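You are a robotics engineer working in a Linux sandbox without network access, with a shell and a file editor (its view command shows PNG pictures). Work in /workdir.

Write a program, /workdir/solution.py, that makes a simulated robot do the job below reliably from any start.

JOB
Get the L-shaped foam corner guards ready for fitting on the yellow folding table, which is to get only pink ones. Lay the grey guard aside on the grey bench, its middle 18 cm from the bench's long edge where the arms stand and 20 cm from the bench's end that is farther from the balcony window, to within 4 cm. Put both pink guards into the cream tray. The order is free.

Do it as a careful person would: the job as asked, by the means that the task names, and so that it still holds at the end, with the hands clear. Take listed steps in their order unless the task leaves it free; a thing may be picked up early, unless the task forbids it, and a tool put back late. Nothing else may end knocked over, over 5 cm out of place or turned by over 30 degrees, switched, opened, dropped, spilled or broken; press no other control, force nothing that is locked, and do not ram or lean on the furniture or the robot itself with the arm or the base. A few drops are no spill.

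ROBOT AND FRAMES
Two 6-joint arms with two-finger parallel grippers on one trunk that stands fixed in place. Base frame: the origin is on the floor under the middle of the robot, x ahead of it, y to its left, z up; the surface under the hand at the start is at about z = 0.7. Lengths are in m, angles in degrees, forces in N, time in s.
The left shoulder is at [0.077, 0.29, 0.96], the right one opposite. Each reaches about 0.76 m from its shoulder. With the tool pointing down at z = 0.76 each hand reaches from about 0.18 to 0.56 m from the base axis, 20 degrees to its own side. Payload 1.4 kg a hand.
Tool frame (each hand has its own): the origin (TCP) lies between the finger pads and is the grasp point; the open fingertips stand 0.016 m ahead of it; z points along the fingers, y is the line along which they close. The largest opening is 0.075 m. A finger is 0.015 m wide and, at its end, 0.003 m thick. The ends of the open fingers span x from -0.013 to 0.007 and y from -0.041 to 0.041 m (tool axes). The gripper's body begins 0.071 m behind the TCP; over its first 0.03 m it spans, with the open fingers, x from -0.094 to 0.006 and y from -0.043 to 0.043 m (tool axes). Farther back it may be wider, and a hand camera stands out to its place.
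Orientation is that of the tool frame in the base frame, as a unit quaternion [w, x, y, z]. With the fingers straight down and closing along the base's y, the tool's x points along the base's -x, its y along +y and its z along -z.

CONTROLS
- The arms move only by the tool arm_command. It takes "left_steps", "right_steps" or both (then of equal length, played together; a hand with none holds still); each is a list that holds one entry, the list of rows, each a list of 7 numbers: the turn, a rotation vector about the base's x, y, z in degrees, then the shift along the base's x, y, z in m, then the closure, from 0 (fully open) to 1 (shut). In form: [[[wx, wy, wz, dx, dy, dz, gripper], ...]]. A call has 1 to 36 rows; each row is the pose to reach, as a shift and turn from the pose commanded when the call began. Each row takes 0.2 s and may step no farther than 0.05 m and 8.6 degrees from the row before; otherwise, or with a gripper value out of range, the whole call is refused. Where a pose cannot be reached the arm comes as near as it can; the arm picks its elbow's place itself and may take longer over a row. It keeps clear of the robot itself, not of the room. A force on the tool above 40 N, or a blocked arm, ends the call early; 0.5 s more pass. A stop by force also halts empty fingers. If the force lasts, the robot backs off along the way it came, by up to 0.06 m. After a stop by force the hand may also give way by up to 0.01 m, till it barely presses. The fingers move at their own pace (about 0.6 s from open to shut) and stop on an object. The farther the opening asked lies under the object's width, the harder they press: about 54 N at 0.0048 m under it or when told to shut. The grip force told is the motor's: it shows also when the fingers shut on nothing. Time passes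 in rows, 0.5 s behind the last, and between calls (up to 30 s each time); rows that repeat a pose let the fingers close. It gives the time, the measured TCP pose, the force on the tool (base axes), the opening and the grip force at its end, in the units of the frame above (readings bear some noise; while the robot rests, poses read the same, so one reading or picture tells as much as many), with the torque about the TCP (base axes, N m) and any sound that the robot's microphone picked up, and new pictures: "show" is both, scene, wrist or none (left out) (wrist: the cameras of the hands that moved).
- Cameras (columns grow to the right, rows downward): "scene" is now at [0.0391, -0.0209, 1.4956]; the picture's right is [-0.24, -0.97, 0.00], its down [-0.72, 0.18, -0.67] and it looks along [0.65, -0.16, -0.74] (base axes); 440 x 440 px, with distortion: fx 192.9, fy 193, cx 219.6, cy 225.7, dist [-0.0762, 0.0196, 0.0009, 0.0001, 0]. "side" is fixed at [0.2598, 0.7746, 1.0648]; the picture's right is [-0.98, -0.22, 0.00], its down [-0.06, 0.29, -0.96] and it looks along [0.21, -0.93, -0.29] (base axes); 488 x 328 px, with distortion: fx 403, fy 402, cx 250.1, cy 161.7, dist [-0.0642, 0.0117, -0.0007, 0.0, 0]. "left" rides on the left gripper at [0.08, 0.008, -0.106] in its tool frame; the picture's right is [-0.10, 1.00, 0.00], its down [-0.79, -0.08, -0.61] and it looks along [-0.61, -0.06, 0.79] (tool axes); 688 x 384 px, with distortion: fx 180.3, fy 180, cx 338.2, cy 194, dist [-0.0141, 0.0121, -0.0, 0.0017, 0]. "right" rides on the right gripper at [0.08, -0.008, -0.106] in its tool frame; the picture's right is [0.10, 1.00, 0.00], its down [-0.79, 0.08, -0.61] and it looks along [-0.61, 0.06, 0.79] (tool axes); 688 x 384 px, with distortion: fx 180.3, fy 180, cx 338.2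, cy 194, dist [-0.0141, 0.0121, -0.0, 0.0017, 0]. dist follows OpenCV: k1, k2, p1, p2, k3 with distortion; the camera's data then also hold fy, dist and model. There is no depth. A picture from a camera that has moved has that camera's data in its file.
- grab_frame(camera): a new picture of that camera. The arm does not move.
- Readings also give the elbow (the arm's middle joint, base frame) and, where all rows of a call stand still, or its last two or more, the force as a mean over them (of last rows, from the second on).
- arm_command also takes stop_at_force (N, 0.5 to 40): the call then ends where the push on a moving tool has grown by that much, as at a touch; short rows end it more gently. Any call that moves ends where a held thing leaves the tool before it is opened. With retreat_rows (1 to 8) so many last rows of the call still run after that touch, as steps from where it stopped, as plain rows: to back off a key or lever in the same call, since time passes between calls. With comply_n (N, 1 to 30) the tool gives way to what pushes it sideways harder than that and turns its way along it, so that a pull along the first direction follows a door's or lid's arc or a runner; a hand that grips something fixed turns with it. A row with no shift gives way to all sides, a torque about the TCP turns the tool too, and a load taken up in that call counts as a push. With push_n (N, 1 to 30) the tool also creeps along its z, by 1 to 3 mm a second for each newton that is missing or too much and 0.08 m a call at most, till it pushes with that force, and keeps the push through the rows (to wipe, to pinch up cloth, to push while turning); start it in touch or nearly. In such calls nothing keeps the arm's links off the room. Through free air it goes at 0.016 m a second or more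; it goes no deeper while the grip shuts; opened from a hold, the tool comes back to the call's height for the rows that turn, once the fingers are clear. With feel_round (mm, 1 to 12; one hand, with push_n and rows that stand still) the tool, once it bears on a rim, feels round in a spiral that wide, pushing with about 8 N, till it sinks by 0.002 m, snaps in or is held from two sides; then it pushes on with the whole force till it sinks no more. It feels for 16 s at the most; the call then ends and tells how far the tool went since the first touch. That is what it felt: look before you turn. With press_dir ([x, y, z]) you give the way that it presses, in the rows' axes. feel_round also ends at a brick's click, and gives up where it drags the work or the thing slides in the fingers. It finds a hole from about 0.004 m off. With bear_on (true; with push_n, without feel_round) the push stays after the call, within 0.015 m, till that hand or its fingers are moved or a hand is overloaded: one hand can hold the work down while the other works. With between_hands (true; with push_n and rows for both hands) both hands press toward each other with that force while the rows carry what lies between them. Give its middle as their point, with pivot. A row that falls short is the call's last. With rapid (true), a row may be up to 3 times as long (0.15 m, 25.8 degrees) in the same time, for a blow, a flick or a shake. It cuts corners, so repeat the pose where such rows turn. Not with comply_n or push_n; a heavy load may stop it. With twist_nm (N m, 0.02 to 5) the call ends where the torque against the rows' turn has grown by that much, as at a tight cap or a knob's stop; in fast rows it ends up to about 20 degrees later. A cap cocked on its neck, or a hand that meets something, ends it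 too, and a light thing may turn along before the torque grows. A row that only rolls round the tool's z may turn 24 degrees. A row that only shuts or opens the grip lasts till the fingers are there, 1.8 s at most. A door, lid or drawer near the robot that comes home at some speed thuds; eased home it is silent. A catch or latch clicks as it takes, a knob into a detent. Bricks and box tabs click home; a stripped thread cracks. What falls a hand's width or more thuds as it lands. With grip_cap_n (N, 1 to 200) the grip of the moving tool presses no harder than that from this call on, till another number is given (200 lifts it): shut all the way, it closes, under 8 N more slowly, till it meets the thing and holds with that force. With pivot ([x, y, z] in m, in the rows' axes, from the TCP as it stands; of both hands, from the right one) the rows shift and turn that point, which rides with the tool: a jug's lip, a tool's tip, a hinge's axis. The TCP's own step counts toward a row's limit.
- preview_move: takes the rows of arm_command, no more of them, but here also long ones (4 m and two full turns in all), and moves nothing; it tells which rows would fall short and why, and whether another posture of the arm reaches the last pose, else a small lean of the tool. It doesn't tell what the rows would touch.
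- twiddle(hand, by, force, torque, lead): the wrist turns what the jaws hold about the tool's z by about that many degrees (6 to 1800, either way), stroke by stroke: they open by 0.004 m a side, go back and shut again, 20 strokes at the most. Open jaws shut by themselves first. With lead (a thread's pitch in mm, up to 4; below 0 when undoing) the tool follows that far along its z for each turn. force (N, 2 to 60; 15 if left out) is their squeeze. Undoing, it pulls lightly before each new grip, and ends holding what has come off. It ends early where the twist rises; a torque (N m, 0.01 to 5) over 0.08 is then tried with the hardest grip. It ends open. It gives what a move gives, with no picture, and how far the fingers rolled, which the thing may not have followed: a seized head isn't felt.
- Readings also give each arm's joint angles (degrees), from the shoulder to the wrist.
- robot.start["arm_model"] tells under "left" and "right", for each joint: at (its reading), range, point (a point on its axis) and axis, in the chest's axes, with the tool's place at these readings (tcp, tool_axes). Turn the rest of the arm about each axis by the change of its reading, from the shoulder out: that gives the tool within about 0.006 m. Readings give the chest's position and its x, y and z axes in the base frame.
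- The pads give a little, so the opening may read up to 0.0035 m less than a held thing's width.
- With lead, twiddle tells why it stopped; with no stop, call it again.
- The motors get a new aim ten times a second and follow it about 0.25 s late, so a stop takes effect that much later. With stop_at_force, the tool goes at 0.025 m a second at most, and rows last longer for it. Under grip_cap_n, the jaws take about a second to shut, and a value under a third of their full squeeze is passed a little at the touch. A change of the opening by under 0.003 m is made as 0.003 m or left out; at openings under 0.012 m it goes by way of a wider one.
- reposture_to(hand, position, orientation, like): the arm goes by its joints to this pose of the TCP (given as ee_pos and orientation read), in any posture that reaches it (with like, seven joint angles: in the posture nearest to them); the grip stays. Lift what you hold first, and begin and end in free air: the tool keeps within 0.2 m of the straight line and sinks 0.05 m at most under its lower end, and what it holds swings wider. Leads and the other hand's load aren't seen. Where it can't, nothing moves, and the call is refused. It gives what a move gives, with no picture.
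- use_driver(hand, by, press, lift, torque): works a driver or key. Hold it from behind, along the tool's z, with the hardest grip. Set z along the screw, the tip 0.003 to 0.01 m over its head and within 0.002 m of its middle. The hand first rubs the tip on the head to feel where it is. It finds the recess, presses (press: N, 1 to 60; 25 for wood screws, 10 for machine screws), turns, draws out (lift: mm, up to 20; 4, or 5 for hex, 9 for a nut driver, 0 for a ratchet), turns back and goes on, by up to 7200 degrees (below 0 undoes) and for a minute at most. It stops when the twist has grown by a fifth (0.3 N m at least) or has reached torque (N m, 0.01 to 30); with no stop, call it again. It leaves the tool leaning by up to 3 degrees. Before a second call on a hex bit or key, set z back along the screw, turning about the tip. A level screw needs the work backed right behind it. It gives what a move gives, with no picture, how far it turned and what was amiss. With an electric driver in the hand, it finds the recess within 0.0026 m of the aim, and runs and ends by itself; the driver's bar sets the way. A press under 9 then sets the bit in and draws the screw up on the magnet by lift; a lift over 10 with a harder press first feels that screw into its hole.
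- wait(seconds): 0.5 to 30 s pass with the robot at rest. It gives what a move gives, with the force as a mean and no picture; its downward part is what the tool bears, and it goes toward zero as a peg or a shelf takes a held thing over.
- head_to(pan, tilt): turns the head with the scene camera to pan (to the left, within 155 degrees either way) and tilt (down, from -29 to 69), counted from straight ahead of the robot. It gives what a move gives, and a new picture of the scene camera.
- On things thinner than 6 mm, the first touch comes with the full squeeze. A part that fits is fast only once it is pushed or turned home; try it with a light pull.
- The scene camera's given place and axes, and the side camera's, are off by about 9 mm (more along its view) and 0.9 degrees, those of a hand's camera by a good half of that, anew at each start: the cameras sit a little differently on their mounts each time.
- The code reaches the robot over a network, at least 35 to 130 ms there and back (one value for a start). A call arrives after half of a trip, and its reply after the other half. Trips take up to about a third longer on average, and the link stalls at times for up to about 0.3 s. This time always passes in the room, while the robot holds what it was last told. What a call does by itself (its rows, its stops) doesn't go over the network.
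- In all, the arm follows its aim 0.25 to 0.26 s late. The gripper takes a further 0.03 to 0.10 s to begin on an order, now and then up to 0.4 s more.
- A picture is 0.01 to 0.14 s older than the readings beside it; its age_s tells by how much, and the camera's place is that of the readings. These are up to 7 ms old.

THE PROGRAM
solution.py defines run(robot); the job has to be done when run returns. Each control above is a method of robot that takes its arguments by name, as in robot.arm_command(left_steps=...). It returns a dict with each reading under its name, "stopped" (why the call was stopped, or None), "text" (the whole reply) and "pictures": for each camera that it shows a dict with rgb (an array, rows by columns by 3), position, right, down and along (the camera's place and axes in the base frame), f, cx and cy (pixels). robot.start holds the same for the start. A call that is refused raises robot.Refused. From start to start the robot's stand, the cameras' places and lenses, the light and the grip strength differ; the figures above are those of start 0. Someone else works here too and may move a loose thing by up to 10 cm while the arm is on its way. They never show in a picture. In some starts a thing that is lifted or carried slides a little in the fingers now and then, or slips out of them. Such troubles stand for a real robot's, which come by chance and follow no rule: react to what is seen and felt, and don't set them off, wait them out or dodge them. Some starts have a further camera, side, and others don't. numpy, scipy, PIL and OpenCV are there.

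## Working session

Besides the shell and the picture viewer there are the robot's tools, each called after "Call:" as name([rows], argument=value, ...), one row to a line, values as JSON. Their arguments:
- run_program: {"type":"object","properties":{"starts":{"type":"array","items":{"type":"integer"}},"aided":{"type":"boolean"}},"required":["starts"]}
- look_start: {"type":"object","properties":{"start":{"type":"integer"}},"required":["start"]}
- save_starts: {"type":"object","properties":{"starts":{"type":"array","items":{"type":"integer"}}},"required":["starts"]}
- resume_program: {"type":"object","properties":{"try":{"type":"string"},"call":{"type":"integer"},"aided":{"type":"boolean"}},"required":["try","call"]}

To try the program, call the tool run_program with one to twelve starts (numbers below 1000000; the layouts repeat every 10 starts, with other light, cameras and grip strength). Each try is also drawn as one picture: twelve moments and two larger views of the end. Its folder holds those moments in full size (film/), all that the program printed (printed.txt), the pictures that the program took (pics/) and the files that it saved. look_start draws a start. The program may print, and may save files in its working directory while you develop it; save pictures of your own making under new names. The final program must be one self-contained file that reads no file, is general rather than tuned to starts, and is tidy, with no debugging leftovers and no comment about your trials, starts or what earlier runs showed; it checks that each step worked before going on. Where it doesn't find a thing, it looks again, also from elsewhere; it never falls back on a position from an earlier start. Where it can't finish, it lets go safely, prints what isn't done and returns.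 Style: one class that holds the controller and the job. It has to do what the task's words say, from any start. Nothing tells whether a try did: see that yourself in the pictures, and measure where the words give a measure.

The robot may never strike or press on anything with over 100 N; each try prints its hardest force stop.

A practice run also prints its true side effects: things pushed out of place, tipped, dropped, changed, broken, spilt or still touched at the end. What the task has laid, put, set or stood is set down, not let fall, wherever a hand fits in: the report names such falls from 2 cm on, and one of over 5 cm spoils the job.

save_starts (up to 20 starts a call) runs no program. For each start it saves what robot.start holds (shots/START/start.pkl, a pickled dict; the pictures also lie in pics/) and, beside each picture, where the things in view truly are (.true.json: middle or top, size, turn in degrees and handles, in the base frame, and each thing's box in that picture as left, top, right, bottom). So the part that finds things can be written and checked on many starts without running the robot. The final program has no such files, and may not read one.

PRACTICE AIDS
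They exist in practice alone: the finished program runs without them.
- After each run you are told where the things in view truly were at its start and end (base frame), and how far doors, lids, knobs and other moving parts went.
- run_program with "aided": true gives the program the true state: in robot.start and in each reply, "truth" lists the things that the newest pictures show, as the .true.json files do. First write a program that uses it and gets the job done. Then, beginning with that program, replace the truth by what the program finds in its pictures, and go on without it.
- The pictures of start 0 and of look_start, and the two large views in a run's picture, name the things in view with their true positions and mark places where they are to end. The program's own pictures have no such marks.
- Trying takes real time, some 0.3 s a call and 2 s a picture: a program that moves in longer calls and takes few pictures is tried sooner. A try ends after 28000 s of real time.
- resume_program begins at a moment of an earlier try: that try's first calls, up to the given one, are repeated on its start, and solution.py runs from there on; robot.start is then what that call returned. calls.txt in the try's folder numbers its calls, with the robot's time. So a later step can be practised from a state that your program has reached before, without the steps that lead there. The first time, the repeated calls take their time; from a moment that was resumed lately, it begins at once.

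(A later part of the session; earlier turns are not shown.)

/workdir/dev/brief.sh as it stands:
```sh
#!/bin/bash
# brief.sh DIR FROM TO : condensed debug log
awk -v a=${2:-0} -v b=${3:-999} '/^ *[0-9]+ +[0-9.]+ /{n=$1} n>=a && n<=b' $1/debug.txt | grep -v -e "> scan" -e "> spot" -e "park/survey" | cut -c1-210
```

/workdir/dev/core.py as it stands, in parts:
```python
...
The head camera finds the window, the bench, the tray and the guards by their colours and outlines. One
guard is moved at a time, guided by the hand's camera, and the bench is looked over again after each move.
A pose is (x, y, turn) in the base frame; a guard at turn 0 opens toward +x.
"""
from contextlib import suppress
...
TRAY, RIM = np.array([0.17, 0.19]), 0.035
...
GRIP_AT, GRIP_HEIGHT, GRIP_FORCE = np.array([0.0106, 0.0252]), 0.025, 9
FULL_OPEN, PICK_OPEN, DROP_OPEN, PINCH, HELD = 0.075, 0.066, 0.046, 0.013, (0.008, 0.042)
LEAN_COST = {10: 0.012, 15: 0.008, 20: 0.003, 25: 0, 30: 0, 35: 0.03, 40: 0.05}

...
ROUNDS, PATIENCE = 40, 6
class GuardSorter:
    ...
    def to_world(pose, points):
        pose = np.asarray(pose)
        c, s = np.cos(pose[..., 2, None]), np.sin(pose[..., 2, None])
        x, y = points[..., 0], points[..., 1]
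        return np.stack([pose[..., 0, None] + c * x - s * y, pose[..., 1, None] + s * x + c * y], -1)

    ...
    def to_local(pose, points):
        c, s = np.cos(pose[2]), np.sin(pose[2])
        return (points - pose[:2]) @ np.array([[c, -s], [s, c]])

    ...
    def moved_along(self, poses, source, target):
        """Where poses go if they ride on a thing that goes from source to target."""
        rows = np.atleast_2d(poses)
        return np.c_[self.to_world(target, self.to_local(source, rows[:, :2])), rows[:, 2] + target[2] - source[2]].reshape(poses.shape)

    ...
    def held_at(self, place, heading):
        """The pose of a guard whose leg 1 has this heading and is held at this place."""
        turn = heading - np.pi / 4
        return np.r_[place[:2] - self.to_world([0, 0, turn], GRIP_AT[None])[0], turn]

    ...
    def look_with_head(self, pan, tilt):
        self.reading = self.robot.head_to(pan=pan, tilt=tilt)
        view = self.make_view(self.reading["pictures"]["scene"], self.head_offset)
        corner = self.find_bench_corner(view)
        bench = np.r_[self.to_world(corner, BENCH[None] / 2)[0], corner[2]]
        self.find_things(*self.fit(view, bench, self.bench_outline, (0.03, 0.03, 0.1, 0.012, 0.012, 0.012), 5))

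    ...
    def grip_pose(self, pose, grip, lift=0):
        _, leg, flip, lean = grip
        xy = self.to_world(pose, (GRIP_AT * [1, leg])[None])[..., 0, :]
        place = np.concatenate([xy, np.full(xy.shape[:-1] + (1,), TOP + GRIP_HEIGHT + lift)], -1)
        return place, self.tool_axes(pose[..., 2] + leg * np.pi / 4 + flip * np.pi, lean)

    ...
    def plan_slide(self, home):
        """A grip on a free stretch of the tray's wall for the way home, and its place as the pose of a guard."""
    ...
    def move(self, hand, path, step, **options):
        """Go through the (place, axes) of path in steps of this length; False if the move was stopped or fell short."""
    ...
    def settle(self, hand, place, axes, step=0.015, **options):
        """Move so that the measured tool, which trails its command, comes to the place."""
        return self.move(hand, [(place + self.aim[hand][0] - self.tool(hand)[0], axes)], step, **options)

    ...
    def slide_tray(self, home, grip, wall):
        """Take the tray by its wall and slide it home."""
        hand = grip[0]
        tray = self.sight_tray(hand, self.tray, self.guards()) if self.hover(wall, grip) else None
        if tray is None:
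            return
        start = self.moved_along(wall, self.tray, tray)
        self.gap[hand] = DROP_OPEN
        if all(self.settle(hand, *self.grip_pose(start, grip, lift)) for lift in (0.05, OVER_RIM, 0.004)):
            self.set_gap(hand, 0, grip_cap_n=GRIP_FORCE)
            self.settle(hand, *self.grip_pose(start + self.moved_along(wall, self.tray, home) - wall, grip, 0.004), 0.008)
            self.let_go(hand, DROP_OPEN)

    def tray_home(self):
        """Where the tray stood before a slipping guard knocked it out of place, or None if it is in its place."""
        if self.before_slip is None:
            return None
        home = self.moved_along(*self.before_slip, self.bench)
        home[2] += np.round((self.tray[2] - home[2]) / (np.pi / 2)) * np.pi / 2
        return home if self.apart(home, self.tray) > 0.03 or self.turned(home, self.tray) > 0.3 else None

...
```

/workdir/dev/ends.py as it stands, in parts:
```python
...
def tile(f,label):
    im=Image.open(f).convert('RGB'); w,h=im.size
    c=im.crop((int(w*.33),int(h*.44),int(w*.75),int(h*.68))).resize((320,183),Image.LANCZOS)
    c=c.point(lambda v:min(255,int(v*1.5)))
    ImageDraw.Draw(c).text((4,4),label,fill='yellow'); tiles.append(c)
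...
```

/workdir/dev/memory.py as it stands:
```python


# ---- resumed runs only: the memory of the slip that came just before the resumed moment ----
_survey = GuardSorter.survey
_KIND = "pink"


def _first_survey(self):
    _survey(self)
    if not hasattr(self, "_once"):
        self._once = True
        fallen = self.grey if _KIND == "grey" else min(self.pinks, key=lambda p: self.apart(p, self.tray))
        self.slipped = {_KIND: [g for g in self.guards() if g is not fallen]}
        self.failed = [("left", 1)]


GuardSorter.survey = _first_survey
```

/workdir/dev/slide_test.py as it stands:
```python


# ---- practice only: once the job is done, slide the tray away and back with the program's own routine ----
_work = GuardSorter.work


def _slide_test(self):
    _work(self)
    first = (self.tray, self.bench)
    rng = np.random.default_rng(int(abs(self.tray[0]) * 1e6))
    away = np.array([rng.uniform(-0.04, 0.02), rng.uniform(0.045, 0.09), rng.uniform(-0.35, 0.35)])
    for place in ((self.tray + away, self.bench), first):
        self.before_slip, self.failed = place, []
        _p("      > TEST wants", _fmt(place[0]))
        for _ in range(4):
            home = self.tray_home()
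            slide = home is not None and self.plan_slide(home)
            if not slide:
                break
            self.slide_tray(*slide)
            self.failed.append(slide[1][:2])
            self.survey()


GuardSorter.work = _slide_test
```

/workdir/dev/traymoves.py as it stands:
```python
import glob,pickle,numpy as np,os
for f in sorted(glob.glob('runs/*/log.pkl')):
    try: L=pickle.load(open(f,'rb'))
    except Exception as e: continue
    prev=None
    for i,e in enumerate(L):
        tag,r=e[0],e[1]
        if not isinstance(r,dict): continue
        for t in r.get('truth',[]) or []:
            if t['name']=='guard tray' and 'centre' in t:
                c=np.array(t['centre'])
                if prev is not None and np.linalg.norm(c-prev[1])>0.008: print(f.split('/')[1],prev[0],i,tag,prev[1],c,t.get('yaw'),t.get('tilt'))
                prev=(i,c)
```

```bash
cd /workdir; for s in 230 231 234; do echo == $s; awk '/TEST wants/{p=1} p' runs/077_start$s/debug.txt | grep -v -e "> scan" -e "> spot" -e "truth spare" -e "truth corner" -e park/ | cut -c1-190; done; python dev/traymoves.py | grep ^077
```

```text
== 230
      > TEST wants [0.4707 -0.0215 18.6]
      > plan_slide ([0.4707 -0.0215 18.6], (left, 1, 0, 30), [0.5037 -0.0105 -44.8])
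 67  171.6 hover/slide_tray      left   [0.4877 0.0268 0.8492] [-5.5, 4.9, 0.1] 0.0662 0.2 
 68  172.8 hover/slide_tray      left   [0.5105 0.0125 0.8074] [-4.8, 2.9, 0.7] 0.0662 0.0 
      > sight_tray guess [0.4993 -0.0952 0.2] -> [0.4942 -0.0925 1.3]
 69  176.6 slide_tray/_slide_testleft   [0.5237 0.0017 0.776 ] [-9.2, 6.8, 1.3] 0.0472 0.0 
 70  177.8 slide_tray/_slide_testleft   [0.5252 0.0008 0.7618] [0.7, 0.8, 1.6] 0.0472 0.0 
 71  179.2 slide_tray/_slide_testleft   [0.5223 0.0028 0.7282] [0.1, 1.2, 2.3] 0.0472 0.2 
 72  183.0 set_gap/slide_tray    left   [0.5232 0.0017 0.7277] [-2.9, 1.9, 1.3] 0.002 12.3 
 73  186.4 slide_tray/_slide_testleft   [0.4658 0.0732 0.7265] [4.1, -3.0, 0.4] 0.002 11.0 
 74  187.9 set_gap/let_go        left   [0.4659 0.0802 0.7267] [1.2, -0.4, 2.5] 0.0464 0.1 
 78  195.8 head_to {'pan': -8, 'tilt': 55}
      truth guard tray [0.464, -0.022, 0.717] 18.0 0
      > survey bench [0.4715 0.0883 0.4] tray [0.4717 -0.0357 18.6] grey [0.5257 -0.3143 268.2] pinks ([0.4158 -0.0029 59.3], [0.5138 -0.0602 17.7]) offset [  8. -17.   0.]
      > TEST wants [0.4993 -0.0952 0.2]
      > plan_slide ([0.4998 -0.0948 0.2], (left, 1, 0, 30), [0.4492 0.0461 -26.4])
 79  199.8 hover/slide_tray      left   [0.428  0.0889 0.849 ] [-4.2, 3.8, -0.2] 0.0664 0.1 
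 80  201.0 hover/slide_tray      left   [0.4513 0.0758 0.8072] [-3.4, 1.9, 0.1] 0.0664 0.0 
      > sight_tray guess [0.4717 -0.0357 18.6] -> [0.4679 -0.0327 19.3]
 81  204.3 slide_tray/_slide_testleft   [0.4657 0.0663 0.7762] [-0.7, 0.3, -0.2] 0.0475 0.0 
 82  205.5 slide_tray/_slide_testleft   [0.4671 0.065  0.7587] [-2.5, 1.9, 3.0] 0.0475 0.1 
 83  206.6 slide_tray/_slide_testleft   [0.4649 0.0657 0.7293] [-1.1, 1.0, 1.9] 0.0475 0.0 
 84  211.1 set_gap/slide_tray    left   [0.4666 0.0618 0.7291] [-0.6, 1.3, 0.7] 0.0022 12.7 
 85  214.1 slide_tray/_slide_testleft   [0.5255 0.0086 0.7302] [-5.4, 4.4, 1.6] 0.0022 10.1 
 86  215.5 set_gap/let_go        left   [0.5236 0.0099 0.7283] [-3.8, 4.7, 1.5] 0.0464 0.1 
 90  223.7 head_to {'pan': -8, 'tilt': 55}
      truth guard tray [0.496, -0.071, 0.717] 1.0 0
      > survey bench [0.4715 0.0864 0.5] tray [0.5045 -0.0876 0.5] grey [0.5188 -0.3203 17.7] pinks ([0.4629 -0.0389 44.2], [0.5360 -0.1225 1.8]) offset [  8. -17.   0.]
== 231
      > TEST wants [0.5286 0.0188 14.3]
      > plan_slide ([0.5286 0.0188 14.3], (right, 1, 0, 25), [0.4580 -0.1452 44.3])
 67  178.3 hover/slide_tray      right  [ 0.4028 -0.142   0.8467] [-4.3, -1.8, -1.2] 0.0657 0.1 
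 68  179.6 hover/slide_tray      right  [ 0.4278 -0.1303  0.8089] [-3.4, -1.7, 0.4] 0.0657 0.1 
      > sight_tray guess [0.5336 -0.0708 -0.7] -> [0.5450 -0.0783 0.1]
 69  183.4 slide_tray/_slide_testright  [ 0.4589 -0.1243  0.7743] [-1.8, 0.2, 0.9] 0.0467 0.1 
 70  184.6 slide_tray/_slide_testright  [ 0.4626 -0.1284  0.7578] [-0.8, 0.9, 1.9] 0.0467 0.0 
 71  185.8 slide_tray/_slide_testright  [ 0.4642 -0.1289  0.732 ] [2.6, 2.7, 0.1] 0.0467 0.2 
 72  190.2 set_gap/slide_tray    right  [ 0.4648 -0.1297  0.73  ] [-0.6, 0.0, 0.7] 0.0019 12.8 
 73  192.8 slide_tray/_slide_testright  [ 0.4732 -0.0617  0.7303] [-3.4, -1.7, 0.5] 0.0019 10.1 
 74  194.5 set_gap/let_go        right  [ 0.4683 -0.0611  0.7281] [-4.3, -2.1, 1.4] 0.0461 0.0 
 78  205.0 head_to {'pan': -8, 'tilt': 55}
      truth guard tray [0.543, 0.003, 0.717] 14.0 0
      > survey bench [0.5106 0.1169 -0.5] tray [0.5391 0.0120 14.0] grey [0.5343 -0.2807 5.9] pinks ([0.5666 -0.0136 48.9], [0.4886 0.0352 335.0]) offset [-18.   6.   0.]
      > TEST wants [0.5336 -0.0708 -0.7]
      > plan_slide ([0.5336 -0.0719 -0.7], (right, 1, 0, 25), [0.4849 -0.0791 59.0])
 79  211.5 hover/slide_tray      right  [ 0.4262 -0.0845  0.8466] [-7.3, -3.0, -1.3] 0.0661 0.0 
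 80  212.8 hover/slide_tray      right  [ 0.4515 -0.07    0.808 ] [-4.6, -2.4, 0.1] 0.0661 0.1 
      > sight_tray guess [0.5391 0.0120 14.0] -> [0.5466 0.0070 14.1]
 81  216.0 slide_tray/_slide_testright  [ 0.4778 -0.0594  0.775 ] [1.7, 0.6, -0.3] 0.0471 0.1 
 82  217.3 slide_tray/_slide_testright  [ 0.4781 -0.0605  0.7591] [0.4, 0.0, 2.1] 0.0471 0.0 
 83  218.7 slide_tray/_slide_testright  [ 0.4767 -0.0616  0.7307] [0.2, 0.8, 1.4] 0.0471 0.0 
 84  223.3 set_gap/slide_tray    right  [ 0.4782 -0.0617  0.7274] [-1.6, -0.4, 0.8] 0.0019 12.8 
 85  225.9 slide_tray/_slide_testright  [ 0.4575 -0.1199  0.727 ] [4.0, 2.2, -0.1] 0.0019 12.6 
 86  228.0 set_gap/let_go        right  [ 0.4578 -0.119   0.7269] [1.8, 1.5, -0.4] 0.0463 0.0 
 90  238.1 head_to {'pan': -8, 'tilt': 55}
      truth guard tray [0.541, -0.068, 0.717] 2.0 0
      > survey bench [0.5103 0.1175 -0.5] tray [0.5342 -0.0596 1.2] grey [0.5319 -0.2809 2.2] pinks ([0.5614 -0.0858 39.5], [0.4895 -0.0247 325.1]) offset [-18.   6.   0.]
== 234
      > TEST wants [0.5404 -0.0195 10.9]
      > plan_slide ([0.5404 -0.0195 10.9], (right, 1, 0, 25), [0.4604 -0.1570 43.7])
 69  173.6 hover/slide_tray      right  [ 0.4044 -0.1532  0.8458] [-3.6, -1.3, 0.1] 0.0664 0.1 
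 70  174.8 hover/slide_tray      right  [ 0.4303 -0.1433  0.8074] [-4.1, -1.7, 1.1] 0.0664 0.1 
      > sight_tray guess [0.5367 -0.0833 -1.3] -> [0.5474 -0.0814 0.8]
 71  178.4 slide_tray/_slide_testright  [ 0.4641 -0.1301  0.7762] [-4.3, -1.8, 1.4] 0.0472 0.1 
 72  179.6 slide_tray/_slide_testright  [ 0.4664 -0.1303  0.7591] [-1.4, 0.5, 2.0] 0.0472 0.1 
 73  180.9 slide_tray/_slide_testright  [ 0.4638 -0.1313  0.7285] [0.1, 1.4, 1.4] 0.0472 0.0 
 74  185.4 set_gap/slide_tray    right  [ 0.4622 -0.1326  0.7271] [-2.9, 0.0, 1.8] 0.0016 12.8 
 75  187.6 slide_tray/_slide_testright  [ 0.4764 -0.0895  0.7277] [-4.3, -2.9, 1.6] 0.0016 13.4 
 76  189.7 set_gap/let_go        right  [ 0.4766 -0.0901  0.728 ] [-0.4, -0.7, -0.3] 0.0464 0.0 
 80  199.9 head_to {'pan': -8, 'tilt': 55}
      truth guard tray [0.549, -0.024, 0.717] 12.0 0
      > survey bench [0.5132 0.0961 -0.2] tray [0.5502 -0.0255 12.4] grey [0.5454 -0.3052 17.7] pinks ([0.5791 -0.0441 11.4], [0.4993 0.0031 331.2]) offset [7. 0. 0.]
      > TEST wants [0.5367 -0.0833 -1.3]
      > plan_slide ([0.5371 -0.0845 -1.2], (right, 1, 0, 25), [0.4935 -0.1151 57.4])
 81  206.2 hover/slide_tray      right  [ 0.4328 -0.1182  0.847 ] [-3.6, -1.5, 0.2] 0.0664 0.0 
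 82  207.4 hover/slide_tray      right  [ 0.4589 -0.105   0.8079] [-4.7, -2.4, 0.8] 0.0664 0.1 
      > sight_tray guess [0.5502 -0.0255 12.4] -> [0.5541 -0.0231 12.6]
 83  210.9 slide_tray/_slide_testright  [ 0.4843 -0.0898  0.7754] [-10.2, -2.4, 1.6] 0.0472 0.1 
 84  212.1 slide_tray/_slide_testright  [ 0.4841 -0.0874  0.7597] [0.1, -0.3, 2.1] 0.0472 0.0 
 85  213.4 slide_tray/_slide_testright  [ 0.4829 -0.089   0.7294] [0.3, -1.0, 2.1] 0.0472 0.1 
 86  217.4 set_gap/slide_tray    right  [ 0.4801 -0.0912  0.7254] [-2.8, 0.0, 0.9] 0.0016 12.5 
 87  219.4 slide_tray/_slide_testright  [ 0.4548 -0.1256  0.7249] [3.2, 2.2, 0.5] 0.002 13.4 
 88  221.8 set_gap/let_go        right  [ 0.4542 -0.1245  0.7248] [-0.6, -0.2, -0.2] 0.0456 0.0 
 92  231.5 head_to {'pan': -8, 'tilt': 55}
      truth guard tray [0.538, -0.073, 0.717] 0.0 0
      > survey bench [0.5126 0.0973 -0.3] tray [0.5365 -0.0759 -1.3] grey [0.5439 -0.3043 18.3] pinks ([0.4941 -0.0364 319.7], [0.5629 -0.0977 -0.0]) offset [7. 0. 0.]
077_start230 72 73 slide_tray/_slide_test [ 0.491 -0.079  0.718] [ 0.463 -0.015  0.717] -72.0 0
077_start230 73 74 set_gap/let_go [ 0.463 -0.015  0.717] [ 0.467 -0.027  0.717] -74.0 0
077_start230 84 85 slide_tray/_slide_test [ 0.466 -0.024  0.718] [ 0.496 -0.071  0.718] -89.0 0
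077_start231 71 72 set_gap/slide_tray [ 0.54  -0.08   0.717] [ 0.548 -0.08   0.718] -90.0 0
077_start231 72 73 slide_tray/_slide_test [ 0.548 -0.08   0.718] [0.543 0.003 0.718] -76.0 0
077_start231 84 85 slide_tray/_slide_test [0.547 0.005 0.718] [ 0.54  -0.068  0.717] -88.0 0
077_start232 57 58 slide_tray/_slide_test [ 0.491 -0.13   0.721] [ 0.486 -0.053  0.72 ] -93.0 1
077_start232 69 70 slide_tray/_slide_test [ 0.488 -0.053  0.72 ] [ 0.492 -0.122  0.72 ] -89.0 2
077_start233 59 60 slide_tray/_slide_test [ 0.491 -0.078  0.718] [ 0.481 -0.006  0.717] -99.0 0
077_start233 71 72 slide_tray/_slide_test [ 0.481 -0.007  0.718] [ 0.49  -0.074  0.718] -89.0 0
077_start234 74 75 slide_tray/_slide_test [ 0.545 -0.079  0.719] [ 0.549 -0.024  0.718] -78.0 0
077_start234 86 87 slide_tray/_slide_test [ 0.551 -0.023  0.719] [ 0.538 -0.073  0.718] -90.0 0
077_start235 73 74 slide_tray/_slide_test [ 0.496 -0.129  0.718] [ 0.482 -0.058  0.718] -105.0 0
077_start235 85 86 slide_tray/_slide_test [ 0.482 -0.058  0.718] [ 0.488 -0.122  0.718] -90.0 0
```

```bash
cd /workdir; python - <<'E'
s=open('dev/core.py').read()
def rep(a,b):
    global s
    assert s.count(a)==1,(s.count(a),a)
    s=s.replace(a,b)
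rep('''            self.settle(hand, *self.grip_pose(start + self.moved_along(wall, self.tray, home) - wall, grip, 0.004), 0.008)
''','''            if WALL_HELD[0] < self.reading[hand + "_opening"] < WALL_HELD[1]:
                self.settle(hand, *self.grip_pose(start + self.moved_along(wall, self.tray, home) - wall, grip, 0.004), 0.008)
''')
rep('''FULL_OPEN, PICK_OPEN, DROP_OPEN, PINCH, HELD = 0.075, 0.066, 0.046, 0.013, (0.008, 0.042)
''','''FULL_OPEN, PICK_OPEN, DROP_OPEN, PINCH = 0.075, 0.066, 0.046, 0.013
HELD, WALL_HELD = (0.008, 0.042), (0.0005, 0.006)
''')
open('dev/core.py','w').write(s)
m=open('dev/memory.py').read()
m=m.replace('''        self.failed = [("left", 1)]
''','''        self.failed = [("left", 1)]
        self.before_slip = (self.moved_along(np.array([0.025, -0.185, 0]), np.zeros(3), self.bench), self.bench)
''')
open('dev/memory.py','w').write(m)
E
for s in 230 231 232 233 234 235; do grep "set_gap/slide_tray" runs/077_start$s/debug.txt | awk '{print $(NF-1)}' | tr '\n' ' '; done; echo
cat dev/core.py dev/wrap.py dev/memory.py > solution.py; sed -n 36,38p runs/039_start200/calls.txt
```

```text
0.002 0.0022 0.0019 0.0019 0.002 0.0022 0.0017 0.0017 0.0016 0.0016 0.0016 0.002 
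36 77.1 s arm_command
37 78.3 s head_to
38 89.4 s arm_command
```

Call:
resume_program(try="039_start200", call=37, aided=true)

```text
start 200: the program ran to its end; ended at 196 s after 46 calls; force stops 0; side effects: none; picture: runs/078_start200/film.png
truly, at the start (base frame, m): spare corner guard middle [0.512, -0.08, 0.719], turned -90.0 degrees; grey bench top [0.465, 0.105, 0.7], turned -90.0 degrees; corner guard middle [0.492, 0.12, 0.717], turned -90.0 degrees; guard tray middle [0.49, -0.08, 0.717], turned -90.0 degrees; corner guard middle [0.512, 0.28, 0.717], turned -90.0 degrees
truly, at the end (base frame, m): spare corner guard middle [0.504, -0.298, 0.717], turned -91.0 degrees; grey bench top [0.465, 0.105, 0.7], turned -90.0 degrees; corner guard middle [0.467, -0.11, 0.719], turned -13.0 degrees; guard tray middle [0.493, -0.067, 0.717], turned -89.0 degrees; corner guard middle [0.502, -0.034, 0.719], turned -164.0 degrees
truly, parts that move: inner table legs turns from 0 (shut) to 60 (open) degrees: -0 at the start, -0 to -0 on the way, -0 at the end
Done: the grey guard lies aside and both pink guards are in the tray.
```

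```bash
cd /workdir; dev/brief.sh runs/078_start200 0 100 | grep -v -e "truth spare" -e "line_up/" | cut -c1-200 | tail -42
```

```text
      truth guard tray [0.521, -0.027, 0.717] 0.0 0
      truth corner guard [0.512, 0.28, 0.717] 0.0 90
      > survey bench [0.4676 0.1073 -0.6] tray [0.5226 -0.0309 -0.9] grey [0.5070 -0.2944 18.6] pinks ([0.4928 -0.0751 66.2], [0.5199 0.2805 0.1]) offset [  5. -11.   0.]
      > next_move (pink, [0.5199 0.2805 0.1], (left, 1, 0, 30), [0.5332 0.0039 284.1])
 20  137.3 hover/transfer        left   [0.4809 0.3062 0.8482] [-4.1, 1.1, 0.3] 0.0663 0.1 
 21  138.4 hover/transfer        left   [0.5087 0.3064 0.8081] [-4.8, 1.2, 1.6] 0.0663 0.0 
      > sight_guard guess [0.5199 0.2805 0.1] -> ([0.5208 0.2796 1.6], 0.006)
 22  140.6 close_in/transfer     left   [0.5312 0.3052 0.7694] [-5.6, 1.5, 1.9] 0.0663 0.1 
      > sight_guard guess [0.5208 0.2796 1.6] -> ([0.5177 0.2779 2.0], 0.004)
 23  142.7 pick/transfer         left   [0.5325 0.3038 0.7334] [0.3, 1.5, 0.6] 0.0663 0.0 
 24  143.6 pick/transfer         left   [0.5242 0.3039 0.7269] [1.5, -0.3, 0.4] 0.0663 0.1 
 25  147.7 set_gap/pick          left   [0.5243 0.3036 0.7255] [2.5, 0.2, 0.1] 0.0276 7.0 
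      > pick True aim [0.5274 0.3035 0.7294]
 26  150.8 carry/transfer        left   [0.5435 0.1359 0.7809] [-1.0, 0.7, -3.1] 0.0254 5.3 
 27  152.8 carry/transfer        left   [5.591e-01 4.000e-04 8.003e-01] [-7.4, 3.9, 0.3] 0.0254 5.0 
      > sight_tray guess [0.5205 -0.0335 -0.9] -> [0.5198 -0.0394 1.0]
 28  156.4 set_down/transfer     left   [ 0.5554 -0.007   0.7748] [-5.3, 4.3, 2.0] 0.0254 5.1 
 29  158.5 set_down/transfer     left   [ 0.5575 -0.0087  0.7303] [-4.4, 3.7, 1.3] 0.0245 6.9 
 30  159.8 set_gap/let_go        left   [ 0.5592 -0.0098  0.7303] [1.5, -1.0, 0.9] 0.0456 0.2 
      > transfer slipped False
 34  168.1 head_to {'pan': -8, 'tilt': 55}
      truth corner guard [0.494, -0.07, 0.719] 77.0 90
      truth guard tray [0.521, -0.027, 0.717] 0.0 0
      truth corner guard [0.53, 0.006, 0.719] -75.0 90
      > survey bench [0.4686 0.1063 -0.6] tray [0.5236 -0.0322 -0.6] grey [0.5084 -0.2963 18.5] pinks ([0.5022 -0.0771 80.1], [0.5275 -0.0066 287.2]) offset [  6. -12.   0.]
      > next_move None
      > plan_slide ([0.4917 -0.0789 -0.6], (left, 1, 0, 25), [0.4491 0.0532 -45.6])
 35  172.7 hover/slide_tray      left   [0.4302 0.0909 0.8486] [-3.7, 2.8, 0.1] 0.0667 0.0 
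 36  173.8 hover/slide_tray      left   [0.4557 0.0754 0.8083] [-7.9, 5.9, 0.7] 0.0667 0.0 
      > sight_tray guess [0.5236 -0.0322 -0.6] -> [0.5199 -0.0391 1.0]
 37  177.7 slide_tray/work       left   [0.4705 0.0549 0.7762] [2.1, -1.0, -0.1] 0.0474 0.1 
 38  178.9 slide_tray/work       left   [0.4711 0.0533 0.7594] [0.1, -0.3, 1.9] 0.0474 0.1 
 39  180.2 slide_tray/work       left   [0.4686 0.0542 0.7287] [1.1, -0.4, 2.4] 0.0474 0.0 
 40  184.2 set_gap/slide_tray    left   [0.4677 0.0532 0.7271] [-4.8, 4.0, 3.3] 0.0019 12.4 
 41  186.3 slide_tray/work       left   [0.4379 0.01   0.7288] [-3.0, 4.6, 1.8] 0.0019 12.2 
 42  187.9 set_gap/let_go        left   [0.4359 0.011  0.7281] [-2.4, 2.8, 1.5] 0.0456 0.1 
 46  196.0 head_to {'pan': -8, 'tilt': 55}
      truth corner guard [0.467, -0.11, 0.719] 77.0 90
      truth guard tray [0.493, -0.067, 0.717] 1.0 0
      truth corner guard [0.502, -0.034, 0.719] -74.0 90
      > survey bench [0.4678 0.1068 -0.6] tray [0.4946 -0.0706 -0.6] grey [0.5071 -0.2949 18.4] pinks ([0.4737 -0.1212 74.0], [0.4987 -0.0466 287.0]) offset [  6. -12.   0.]
      > next_move None
```

```bash
cd /workdir; cat > dev/t61.py <<'E'
import sys,glob,pickle,numpy as np
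sys.path.insert(0,'dev')
import core
from core import *
from multiprocessing import Pool
def job(f):
    L=pickle.load(open(f,'rb')); out=[]
    try: start=L[0][1]; start['arm_model']
    except Exception: return out
    picks=[]
    for i,e in enumerate(L):
        r=e[1]
        if 'survey' in e[0] and 'scene' in r.get('pictures',{}) and 'truth' in r:
            t=[t for t in r['truth'] if t['name']=='spare corner guard' and 'centre' in t]
            if t and t[0]['centre'][2]<0.7185 and t[0]['centre'][2]>0.7: picks.append((i,r,t[0]))
    for i,r,t in picks[:1]+picks[1:][-1:]:
        class R:
            def head_to(self,**k): return r
        R.start=start
        g=GuardSorter(R()); g.window=1
        res=[]
        sp=g.spot
        def spot(view,shape,kind,*a):
            x=sp(view,shape,kind,*a)
            if kind=='grey': res.append(x)
            return x
        g.spot=spot
        g.look_with_head(0,0)
        if len(res)<2: continue
        b=[x for x in r['truth'] if x['name']=='grey bench'][0]
        top=np.array(b.get('top',b.get('centre')))[:2]
        row=[f.split('/')[1],i,t['tilt']]
        for sc,p in res:
            loc=g.to_local(g.bench,p[:2])-(np.array(t['centre'][:2])-top)
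            row+= [round(sc,2),round(np.linalg.norm(loc)*1000),round((np.degrees(p[2]-g.bench[2])-t['yaw']-90+180)%360-180)]
        out.append(row)
    return out
if __name__=='__main__':
    fs=sorted(glob.glob('runs/0[3-7]*/log.pkl'))
    with Pool(6) as P: rows=sum(P.map(job,fs),[])
    pickle.dump(rows,open('/tmp/rows.pkl','wb'))
    for r in rows: print(r)
E
nproc; timeout 550 python dev/t61.py > /tmp/t61.txt 2>&1; wc -l /tmp/t61.txt; python - <<'E'
import pickle,numpy as np
rows=pickle.load(open('/tmp/rows.pkl','rb'))
a=np.array([r[2:] for r in rows],float)
up=a[:,1]>=a[:,4]
print(len(a),'upright wins',up.sum())
for name,m,o in (('upright fit',slice(None),1),('flipped fit',slice(None),4)):
    print(name,'score',np.percentile(a[m,o],[5,50,95]),'mm',np.percentile(a[m,o+1],[50,90,100]),'turn',np.percentile(abs(a[m,o+2]),[50,90,100]))
for r in rows:
    w=r[3:6] if r[3]>=r[6] else r[6:9]
    if abs(w[2])>22 or w[1]>14: print(r)
E
```

```text
2
138 /tmp/t61.txt
138 upright wins 116
upright fit score [0.597 0.68  0.71 ] mm [ 3.  9. 24.] turn [  1.   20.3 178. ]
flipped fit score [0.63 0.66 0.69] mm [ 4.  7. 15.] turn [  5.   9. 179.]
['039_start207', 24, 90, 0.66, 7, 173, 0.55, 15, -164]
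['039_start207', 103, 90, 0.67, 7, 175, 0.55, 3, 179]
['061_start432630', 85, 90, 0.53, 3, 172, 0.62, 7, 179]
['061_start432630', 145, 90, 0.58, 2, 175, 0.65, 5, -177]
['062_start432630', 19, 90, 0.57, 23, -175, 0.68, 6, -178]
['062_start432630', 70, 90, 0.58, 12, 167, 0.7, 5, -176]
['063_start432630', 19, 90, 0.57, 21, -178, 0.68, 7, 179]
['063_start432630', 125, 90, 0.57, 4, 176, 0.7, 7, -179]
['070_start432630', 19, 90, 0.56, 22, -175, 0.68, 7, -177]
['070_start432630', 78, 90, 0.6, 24, -177, 0.68, 7, -179]
```

```bash
cd /workdir; diff dev/final_v11.py dev/core.py; sed -n '/def transfer/,$p' dev/core.py
```

```text
35c35,36
< FULL_OPEN, PICK_OPEN, DROP_OPEN, PINCH, HELD = 0.075, 0.066, 0.046, 0.013, (0.008, 0.042)
---
> FULL_OPEN, PICK_OPEN, DROP_OPEN, PINCH = 0.075, 0.066, 0.046, 0.013
> HELD, WALL_HELD = (0.008, 0.042), (0.0005, 0.006)
38,39c39,41
< # Lifts above the grip: to carry over the rim, to carry in the open, to stay over the rim, to take a guard by its top.
< CARRY, CARRY_LOW, OVER_RIM, SHALLOW = 0.065, 0.035, 0.031, 0.011
---
> # Lifts above the grip: to carry over the rim, to carry in the open, to stay over the rim, to take a guard by its top,
> # and the further lift for a guard that may hang down from the fingers.
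> CARRY, CARRY_LOW, OVER_RIM, SHALLOW, DROOP = 0.065, 0.035, 0.031, 0.011, 0.02
71a74
>         self.before_slip = None
108a112,116
>     def moved_along(self, poses, source, target):
>         """Where poses go if they ride on a thing that goes from source to target."""
>         rows = np.atleast_2d(poses)
>         return np.c_[self.to_world(target, self.to_local(source, rows[:, :2])), rows[:, 2] + target[2] - source[2]].reshape(poses.shape)
> 
123a132,136
>     def held_at(self, place, heading):
>         """The pose of a guard whose leg 1 has this heading and is held at this place."""
>         turn = heading - np.pi / 4
>         return np.r_[place[:2] - self.to_world([0, 0, turn], GRIP_AT[None])[0], turn]
> 
497,499c510,512
<         held, turn = 0.25 * root + 0.75 * tip, np.arctan2(tip[1] - root[1], tip[0] - root[0]) - np.pi / 4
<         place, raised = held[:2] - self.to_world([0, 0, turn], GRIP_AT[None])[0], held[2] - TOP - TALL / 2
<         return np.r_[place, turn], view["rise"] + max(raised, OVER_RIM), raised
---
>         held = 0.25 * root + 0.75 * tip
>         raised = held[2] - TOP - TALL / 2
>         return self.held_at(held, np.arctan2(tip[1] - root[1], tip[0] - root[0])), view["rise"] + max(raised, OVER_RIM), raised
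501,502c514,515
<     def sight_tray(self, hand, guess, held, others):
<         """The tray's pose as this hand has to aim at it while it holds a guard, or None if it is not near the guess."""
---
>     def sight_tray(self, hand, guess, others, held=None):
>         """The tray's pose as this hand, which may hold a guard, has to aim at it, or None if it is not near the guess."""
504,505c517,519
<         lifted = self.tool(hand)[0][2] - TOP - GRIP_HEIGHT
<         view = self.masked(view, ~self.silhouette(view, [part + lifted * UP for part in self.guard_shape], held, 8))
---
>         if held is not None:
>             lifted = self.tool(hand)[0][2] - TOP - GRIP_HEIGHT
>             view = self.masked(view, ~self.silhouette(view, [part + lifted * UP for part in self.guard_shape], held, 8))
613a628,630
>     def grip_cost(self, grip):
>         return LEAN_COST[grip[3]] + 0.005 * grip[2] + 0.02 * self.failed[1:].count(grip[:2])
> 
615,616c632
<         cost = LEAN_COST[grip[3]] + 0.005 * grip[2] + 0.02 * self.failed[1:].count(grip[:2])
<         return self.ease(poses, grip, PICK_OPEN, others) - cost
---
>         return self.ease(poses, grip, PICK_OPEN, others) - self.grip_cost(grip)
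648a665,680
>     def plan_slide(self, home):
>         """A grip on a free stretch of the tray's wall for the way home, and its place as the pose of a guard."""
>         walls = [self.held_at(self.to_world(self.tray + [0, 0, turn], np.array([[along, across / 2]]))[0], self.tray[2] + turn)
>                  for turn, across in zip(np.arange(4) * np.pi / 2, np.tile(TRAY[::-1], 2)) for along in np.linspace(-0.05, 0.05, 11)]
>         starts = np.array(walls)
>         ends = self.moved_along(starts, self.tray, home)
>         options = []
>         for grip in (grip for grip in self.grips if grip[1] == 1):
>             marks = self.to_world(starts, self.finger_marks(grip, DROP_OPEN))
>             room = np.minimum.reduce([np.full(len(starts), 0.02)] + [self.guard_distance(guard, marks).min(-1) for guard in self.guards()])
>             reach = np.minimum(self.grip_margin(starts, grip), self.grip_margin(ends, grip))
>             merit = np.where((reach > 0) & (room > 0.004), np.minimum(reach, 0.025) + 2 * room - self.grip_cost(grip), -np.inf)
>             options.append((merit.max(), grip, starts[merit.argmax()]))
>         merit, grip, start = max(options, key=lambda option: option[0])
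>         return (home, grip, start) if np.isfinite(merit) else None
> 
734a767,768
>         if hand not in self.mount:
>             self.calibrate(hand)
813c847
<         tray = self.sight_tray(hand, self.tray + shift, spot + shift, [other + shift for other in others])
---
>         tray = self.sight_tray(hand, self.tray + shift, [other + shift for other in others], spot + shift)
816c850
<         return np.r_[self.to_world(tray, self.to_local(self.tray, spot[None, :2]))[0], spot[2] + tray[2] - self.tray[2]]
---
>         return self.moved_along(spot, self.tray, tray)
863,864d896
<         if hand not in self.mount:
<             self.calibrate(hand)
884,885c916,918
<         if target is None:
<             self.carry([(pose, CARRY)], grip, rise)
---
>         if target is None and self.holding(hand):
>             place, axes = self.aim[hand]
>             self.move(hand, [(place + DROOP * UP, axes), self.grip_pose(pose, grip, rise + CARRY + DROOP)], 0.025)
887a921
>             self.before_slip = self.before_slip or (self.tray, self.bench)
894a929,950
>     def slide_tray(self, home, grip, wall):
>         """Take the tray by its wall and slide it home."""
>         hand = grip[0]
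>         tray = self.sight_tray(hand, self.tray, self.guards()) if self.hover(wall, grip) else None
>         if tray is None:
>             return
>         start = self.moved_along(wall, self.tray, tray)
>         self.gap[hand] = DROP_OPEN
>         if all(self.settle(hand, *self.grip_pose(start, grip, lift)) for lift in (0.05, OVER_RIM, 0.004)):
>             self.set_gap(hand, 0, grip_cap_n=GRIP_FORCE)
>             if WALL_HELD[0] < self.reading[hand + "_opening"] < WALL_HELD[1]:
>                 self.settle(hand, *self.grip_pose(start + self.moved_along(wall, self.tray, home) - wall, grip, 0.004), 0.008)
>             self.let_go(hand, DROP_OPEN)
> 
>     def tray_home(self):
>         """Where the tray stood before a slipping guard knocked it out of place, or None if it is in its place."""
>         if self.before_slip is None:
>             return None
>         home = self.moved_along(*self.before_slip, self.bench)
>         home[2] += np.round((self.tray[2] - home[2]) / (np.pi / 2)) * np.pi / 2
>         return home if self.apart(home, self.tray) > 0.03 or self.turned(home, self.tray) > 0.3 else None
> 
929,930c985,992
<             move = None if self.tray is None else self.next_move()
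<             if move is None:
---
>             if self.tray is None:
>                 break
>             if move := self.next_move():
>                 self.failed = [] if self.transfer(*move) else self.failed + [move[2][:2]]
>             elif (home := self.tray_home()) is not None and len(self.failed) < PATIENCE and (slide := self.plan_slide(home)):
>                 self.slide_tray(*slide)
>                 self.failed.append(slide[1][:2])
>             else:
932d993
<             self.failed = [] if self.transfer(*move) else self.failed + [move[2][:2]]
949a1011
>         problems += ["the tray was knocked out of place"] * (self.tray_home() is not None)
    def transfer(self, kind, guard, grip, spot, others):
        """Move one guard; True if it was set down on the spot. Whatever goes amiss, the hand ends empty."""
        hand = grip[0]
        if not self.hover(guard, grip):
            return False
        look = "grey in tray" if kind == "grey" and self.box_distance(self.tray, TRAY, guard[:2]) < 0.015 else kind
        seen = self.close_in(look, guard, grip, others)
        if seen is None:
            if self.failed:
                self.lay_flat(hand, look, guard, others)
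            return False
        pose, rise = seen
        shift, into_tray, target = (pose - guard) * [1, 1, 0], self.in_tray(spot), None
        room = self.clearance(pose - shift, self.finger_marks(grip, PICK_OPEN), others)
        if room < 0.006:
            self.pull_clear(pose - shift, grip, rise, shift, others)
            return False
        if not ((room > 0.012 or self.line_up(pose, grip, rise)) and self.pick(pose, grip, rise)):
            return False
        up, over = self.route(pose - shift, spot, others)
        if self.carry(up, grip, rise, shift) and self.carry(over, grip, rise, shift, show="wrist" if into_tray else "none"):
            target = self.aim_into_tray(hand, spot, shift, others) if into_tray else spot + shift
        if target is None and self.holding(hand):
            place, axes = self.aim[hand]
            self.move(hand, [(place + DROOP * UP, axes), self.grip_pose(pose, grip, rise + CARRY + DROOP)], 0.025)
        if not self.set_down(pose if target is None else target, grip, rise):
            self.slipped[kind] = others
            self.before_slip = self.before_slip or (self.tray, self.bench)
            return False
        if guard is self.fallen(kind):
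            del self.slipped[kind]
        elif kind in self.slipped:
            self.slipped[kind] = [guard if target is None else spot]
        return target is not None

    def slide_tray(self, home, grip, wall):
        """Take the tray by its wall and slide it home."""
        hand = grip[0]
        tray = self.sight_tray(hand, self.tray, self.guards()) if self.hover(wall, grip) else None
        if tray is None:
            return
        start = self.moved_along(wall, self.tray, tray)
        self.gap[hand] = DROP_OPEN
        if all(self.settle(hand, *self.grip_pose(start, grip, lift)) for lift in (0.05, OVER_RIM, 0.004)):
            self.set_gap(hand, 0, grip_cap_n=GRIP_FORCE)
            if WALL_HELD[0] < self.reading[hand + "_opening"] < WALL_HELD[1]:
                self.settle(hand, *self.grip_pose(start + self.moved_along(wall, self.tray, home) - wall, grip, 0.004), 0.008)
            self.let_go(hand, DROP_OPEN)

    def tray_home(self):
        """Where the tray stood before a slipping guard knocked it out of place, or None if it is in its place."""
        if self.before_slip is None:
            return None
        home = self.moved_along(*self.before_slip, self.bench)
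        home[2] += np.round((self.tray[2] - home[2]) / (np.pi / 2)) * np.pi / 2
        return home if self.apart(home, self.tray) > 0.03 or self.turned(home, self.tray) > 0.3 else None

    def guards(self):
        return self.pinks + ([] if self.grey is None else [self.grey])

    def open_moves(self):
        """The guards that are not in their places, as (kind, pose), the next to be moved first."""
        moves = [("pink", pink) for pink in sorted(self.pinks, key=lambda pink: self.apart(pink, self.tray)) if not self.in_tray(pink)]
        if self.grey is not None and self.apart(self.grey, self.aside()) > ASIDE_TOLERANCE:
            moves.insert(0, ("grey", self.grey))
        return moves

    def fallen(self, kind):
        """The guard of this kind that slipped and was not set down anew, or None: the one farthest from where the others lie."""
        guards = [guard for guard in self.guards() if kind in self.slipped and (guard is self.grey) == (kind == "grey")]
        return max(guards, key=lambda guard: min((self.apart(guard, other) for other in self.slipped[kind]), default=0), default=None)

    def next_move(self):
        """Plan the next move. A guard that slipped is taken up again, wherever it fell, to be set down properly."""
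        moves = self.open_moves()
        if len(self.failed) < 2 * PATIENCE:
            fallen = [(kind, guard) for kind in self.slipped if (guard := self.fallen(kind)) is not None]
            moves = fallen + [(kind, guard) for kind, guard in moves if guard is not self.fallen(kind)]
        if len(self.failed) >= PATIENCE:
            moves.reverse()
        for kind, guard in moves:
            others = [other for other in self.guards() if other is not guard]
            grip, spot = self.plan(guard, self.aside_spots(others) if kind == "grey" else self.tray_spots(others), others)
            if grip:
                return kind, guard, grip, spot, others
        return None

    def work(self):
        self.window = self.find_window()
        self.survey()
        for _ in range(ROUNDS):
            if self.tray is None:
                break
            if move := self.next_move():
                self.failed = [] if self.transfer(*move) else self.failed + [move[2][:2]]
            elif (home := self.tray_home()) is not None and len(self.failed) < PATIENCE and (slide := self.plan_slide(home)):
                self.slide_tray(*slide)
                self.failed.append(slide[1][:2])
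            else:
                break
            self.survey()

    def give_up(self):
        """Set down what a hand still holds, right below it, and draw the hands back."""
        for hand, (place, axes) in self.aim.items():
            if self.gap[hand] == 0:
                self.move(hand, [(np.r_[place[:2], TOP + GRIP_HEIGHT], axes)], 0.015)
                self.let_go(hand, DROP_OPEN)
            self.park(hand)

    def report(self):
        if self.tray is None:
            print("Not done: the bench or the tray was not found.")
            return
        problems = [f"the {kind} guard at {np.round(guard[:2], 2)} is not in its place" for kind, guard in self.open_moves()]
        problems += ["the grey guard was not found"] * (self.grey is None) + ["a pink guard was not found"] * (2 - len(self.pinks))
        problems += [f"a {kind} guard that slipped was not set down anew" for kind in self.slipped]
        problems += ["the tray was knocked out of place"] * (self.tray_home() is not None)
        print("Not done: " + "; ".join(problems) + "." if problems else "Done: the grey guard lies aside and both pink guards are in the tray.")

    def run(self):
        try:
            self.work()
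        except (self.robot.Refused, ValueError, cv2.error) as error:
            print("Stopped early:", error)
            with suppress(self.robot.Refused):
                self.give_up()
        self.report()


def run(robot):
    GuardSorter(robot).run()
```

```bash
cd /workdir; python - <<'E'
s=open('dev/core.py').read()
def rep(a,b):
    global s
    assert s.count(a)==1,(s.count(a),a)
    s=s.replace(a,b)
rep('''    def plan_slide(self, home):
        """A grip on a free stretch of the tray's wall for the way home, and its place as the pose of a guard."""
        walls = [self.held_at(self.to_world(self.tray + [0, 0, turn], np.array([[along, across / 2]]))[0], self.tray[2] + turn)
                 for turn, across in zip(np.arange(4) * np.pi / 2, np.tile(TRAY[::-1], 2)) for along in np.linspace(-0.05, 0.05, 11)]
        starts = np.array(walls)
        ends = self.moved_along(starts, self.tray, home)
''','''    def plan_slide(self):
        """For a displaced tray: its home, a grip, and a free stretch of its wall, given as the pose of a guard. Else None."""
        home = self.tray_home()
        if home is None or len(self.failed) >= PATIENCE:
            return None
        sides = zip(self.tray + np.arange(4)[:, None] * [0, 0, np.pi / 2], np.tile(TRAY[::-1], 2) / 2)
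        starts = np.array([self.held_at(place, frame[2]) for frame, out in sides
                           for place in self.to_world(frame, np.linspace([-0.05, out], [0.05, out], 11))])
        ends = self.moved_along(starts, self.tray, home)
''')
rep('''            elif (home := self.tray_home()) is not None and len(self.failed) < PATIENCE and (slide := self.plan_slide(home)):
''','''            elif slide := self.plan_slide():
''')
rep('''after each move.
A pose is''','''after each move.
A guard that slips is laid flat and set down anew; if it has knocked the tray away, the tray is slid back.
A pose is''')
open('dev/core.py','w').write(s)
t=open('dev/slide_test.py').read()
t=t.replace('''            home = self.tray_home()
            slide = home is not None and self.plan_slide(home)
''','''            slide = self.plan_slide()
''')
open('dev/slide_test.py','w').write(t)
E
cat dev/core.py dev/wrap.py dev/memory.py > solution.py; head -8 solution.py
```

```text
"""Lay the grey corner guard aside on the bench and put both pink guards into the tray.

The head camera finds the window, the bench, the tray and the guards by their colours and outlines. One
guard is moved at a time, guided by the hand's camera, and the bench is looked over again after each move.
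A guard that slips is laid flat and set down anew; if it has knocked the tray away, the tray is slid back.
A pose is (x, y, turn) in the base frame; a guard at turn 0 opens toward +x.
"""
from contextlib import suppress
```

Call:
resume_program(try="039_start204", call=57, aided=true)

```text
start 204: the program ran to its end; ended at 302 s after 62 calls; force stops 0; side effects: none; picture: runs/079_start204/film.png
truly, at the start (base frame, m): spare corner guard middle [0.562, -0.08, 0.719], turned -90.0 degrees; grey bench top [0.515, 0.105, 0.7], turned -90.0 degrees; corner guard middle [0.542, 0.12, 0.717], turned -90.0 degrees; guard tray middle [0.54, -0.08, 0.717], turned -90.0 degrees; corner guard middle [0.562, 0.28, 0.717], turned -90.0 degrees
truly, at the end (base frame, m): spare corner guard middle [0.551, -0.3, 0.717], turned -135.0 degrees; grey bench top [0.515, 0.105, 0.7], turned -90.0 degrees; corner guard middle [0.57, -0.024, 0.719], turned 131.0 degrees; guard tray middle [0.538, -0.066, 0.717], turned -89.0 degrees; corner guard middle [0.511, -0.072, 0.719], turned -95.0 degrees
Done: the grey guard lies aside and both pink guards are in the tray.
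```

```bash
cd /workdir; cp dev/core.py solution.py; cp dev/core.py dev/final_v12.py; md5sum solution.py; python - <<'E'
import ast,re
s=open('solution.py').read(); t=ast.parse(s)
names=[n.name for c in t.body if isinstance(c,ast.ClassDef) for n in c.body if isinstance(n,ast.FunctionDef)]
print('unused methods',[n for n in names if len(re.findall(r'\.'+n+r'\b',s))==0])
consts=[x.id for n in t.body if isinstance(n,ast.Assign) for tg in n.targets for x in ast.walk(tg) if isinstance(x,ast.Name)]
print('unused consts',[c for c in consts if len(re.findall(r'\b'+c+r'\b',s))<2])
print(re.findall(r'\bopen\(|truth|pickle|import \w+',s), len(s.splitlines()), max(map(len,s.splitlines())))
E
```

```text
69873e9bc67d0b69a72122a171f8680c  solution.py
unused methods ['__init__']
unused consts []
['import suppress', 'import cv2', 'import numpy', 'import ndimage', 'import Rotation'] 1029 144
```

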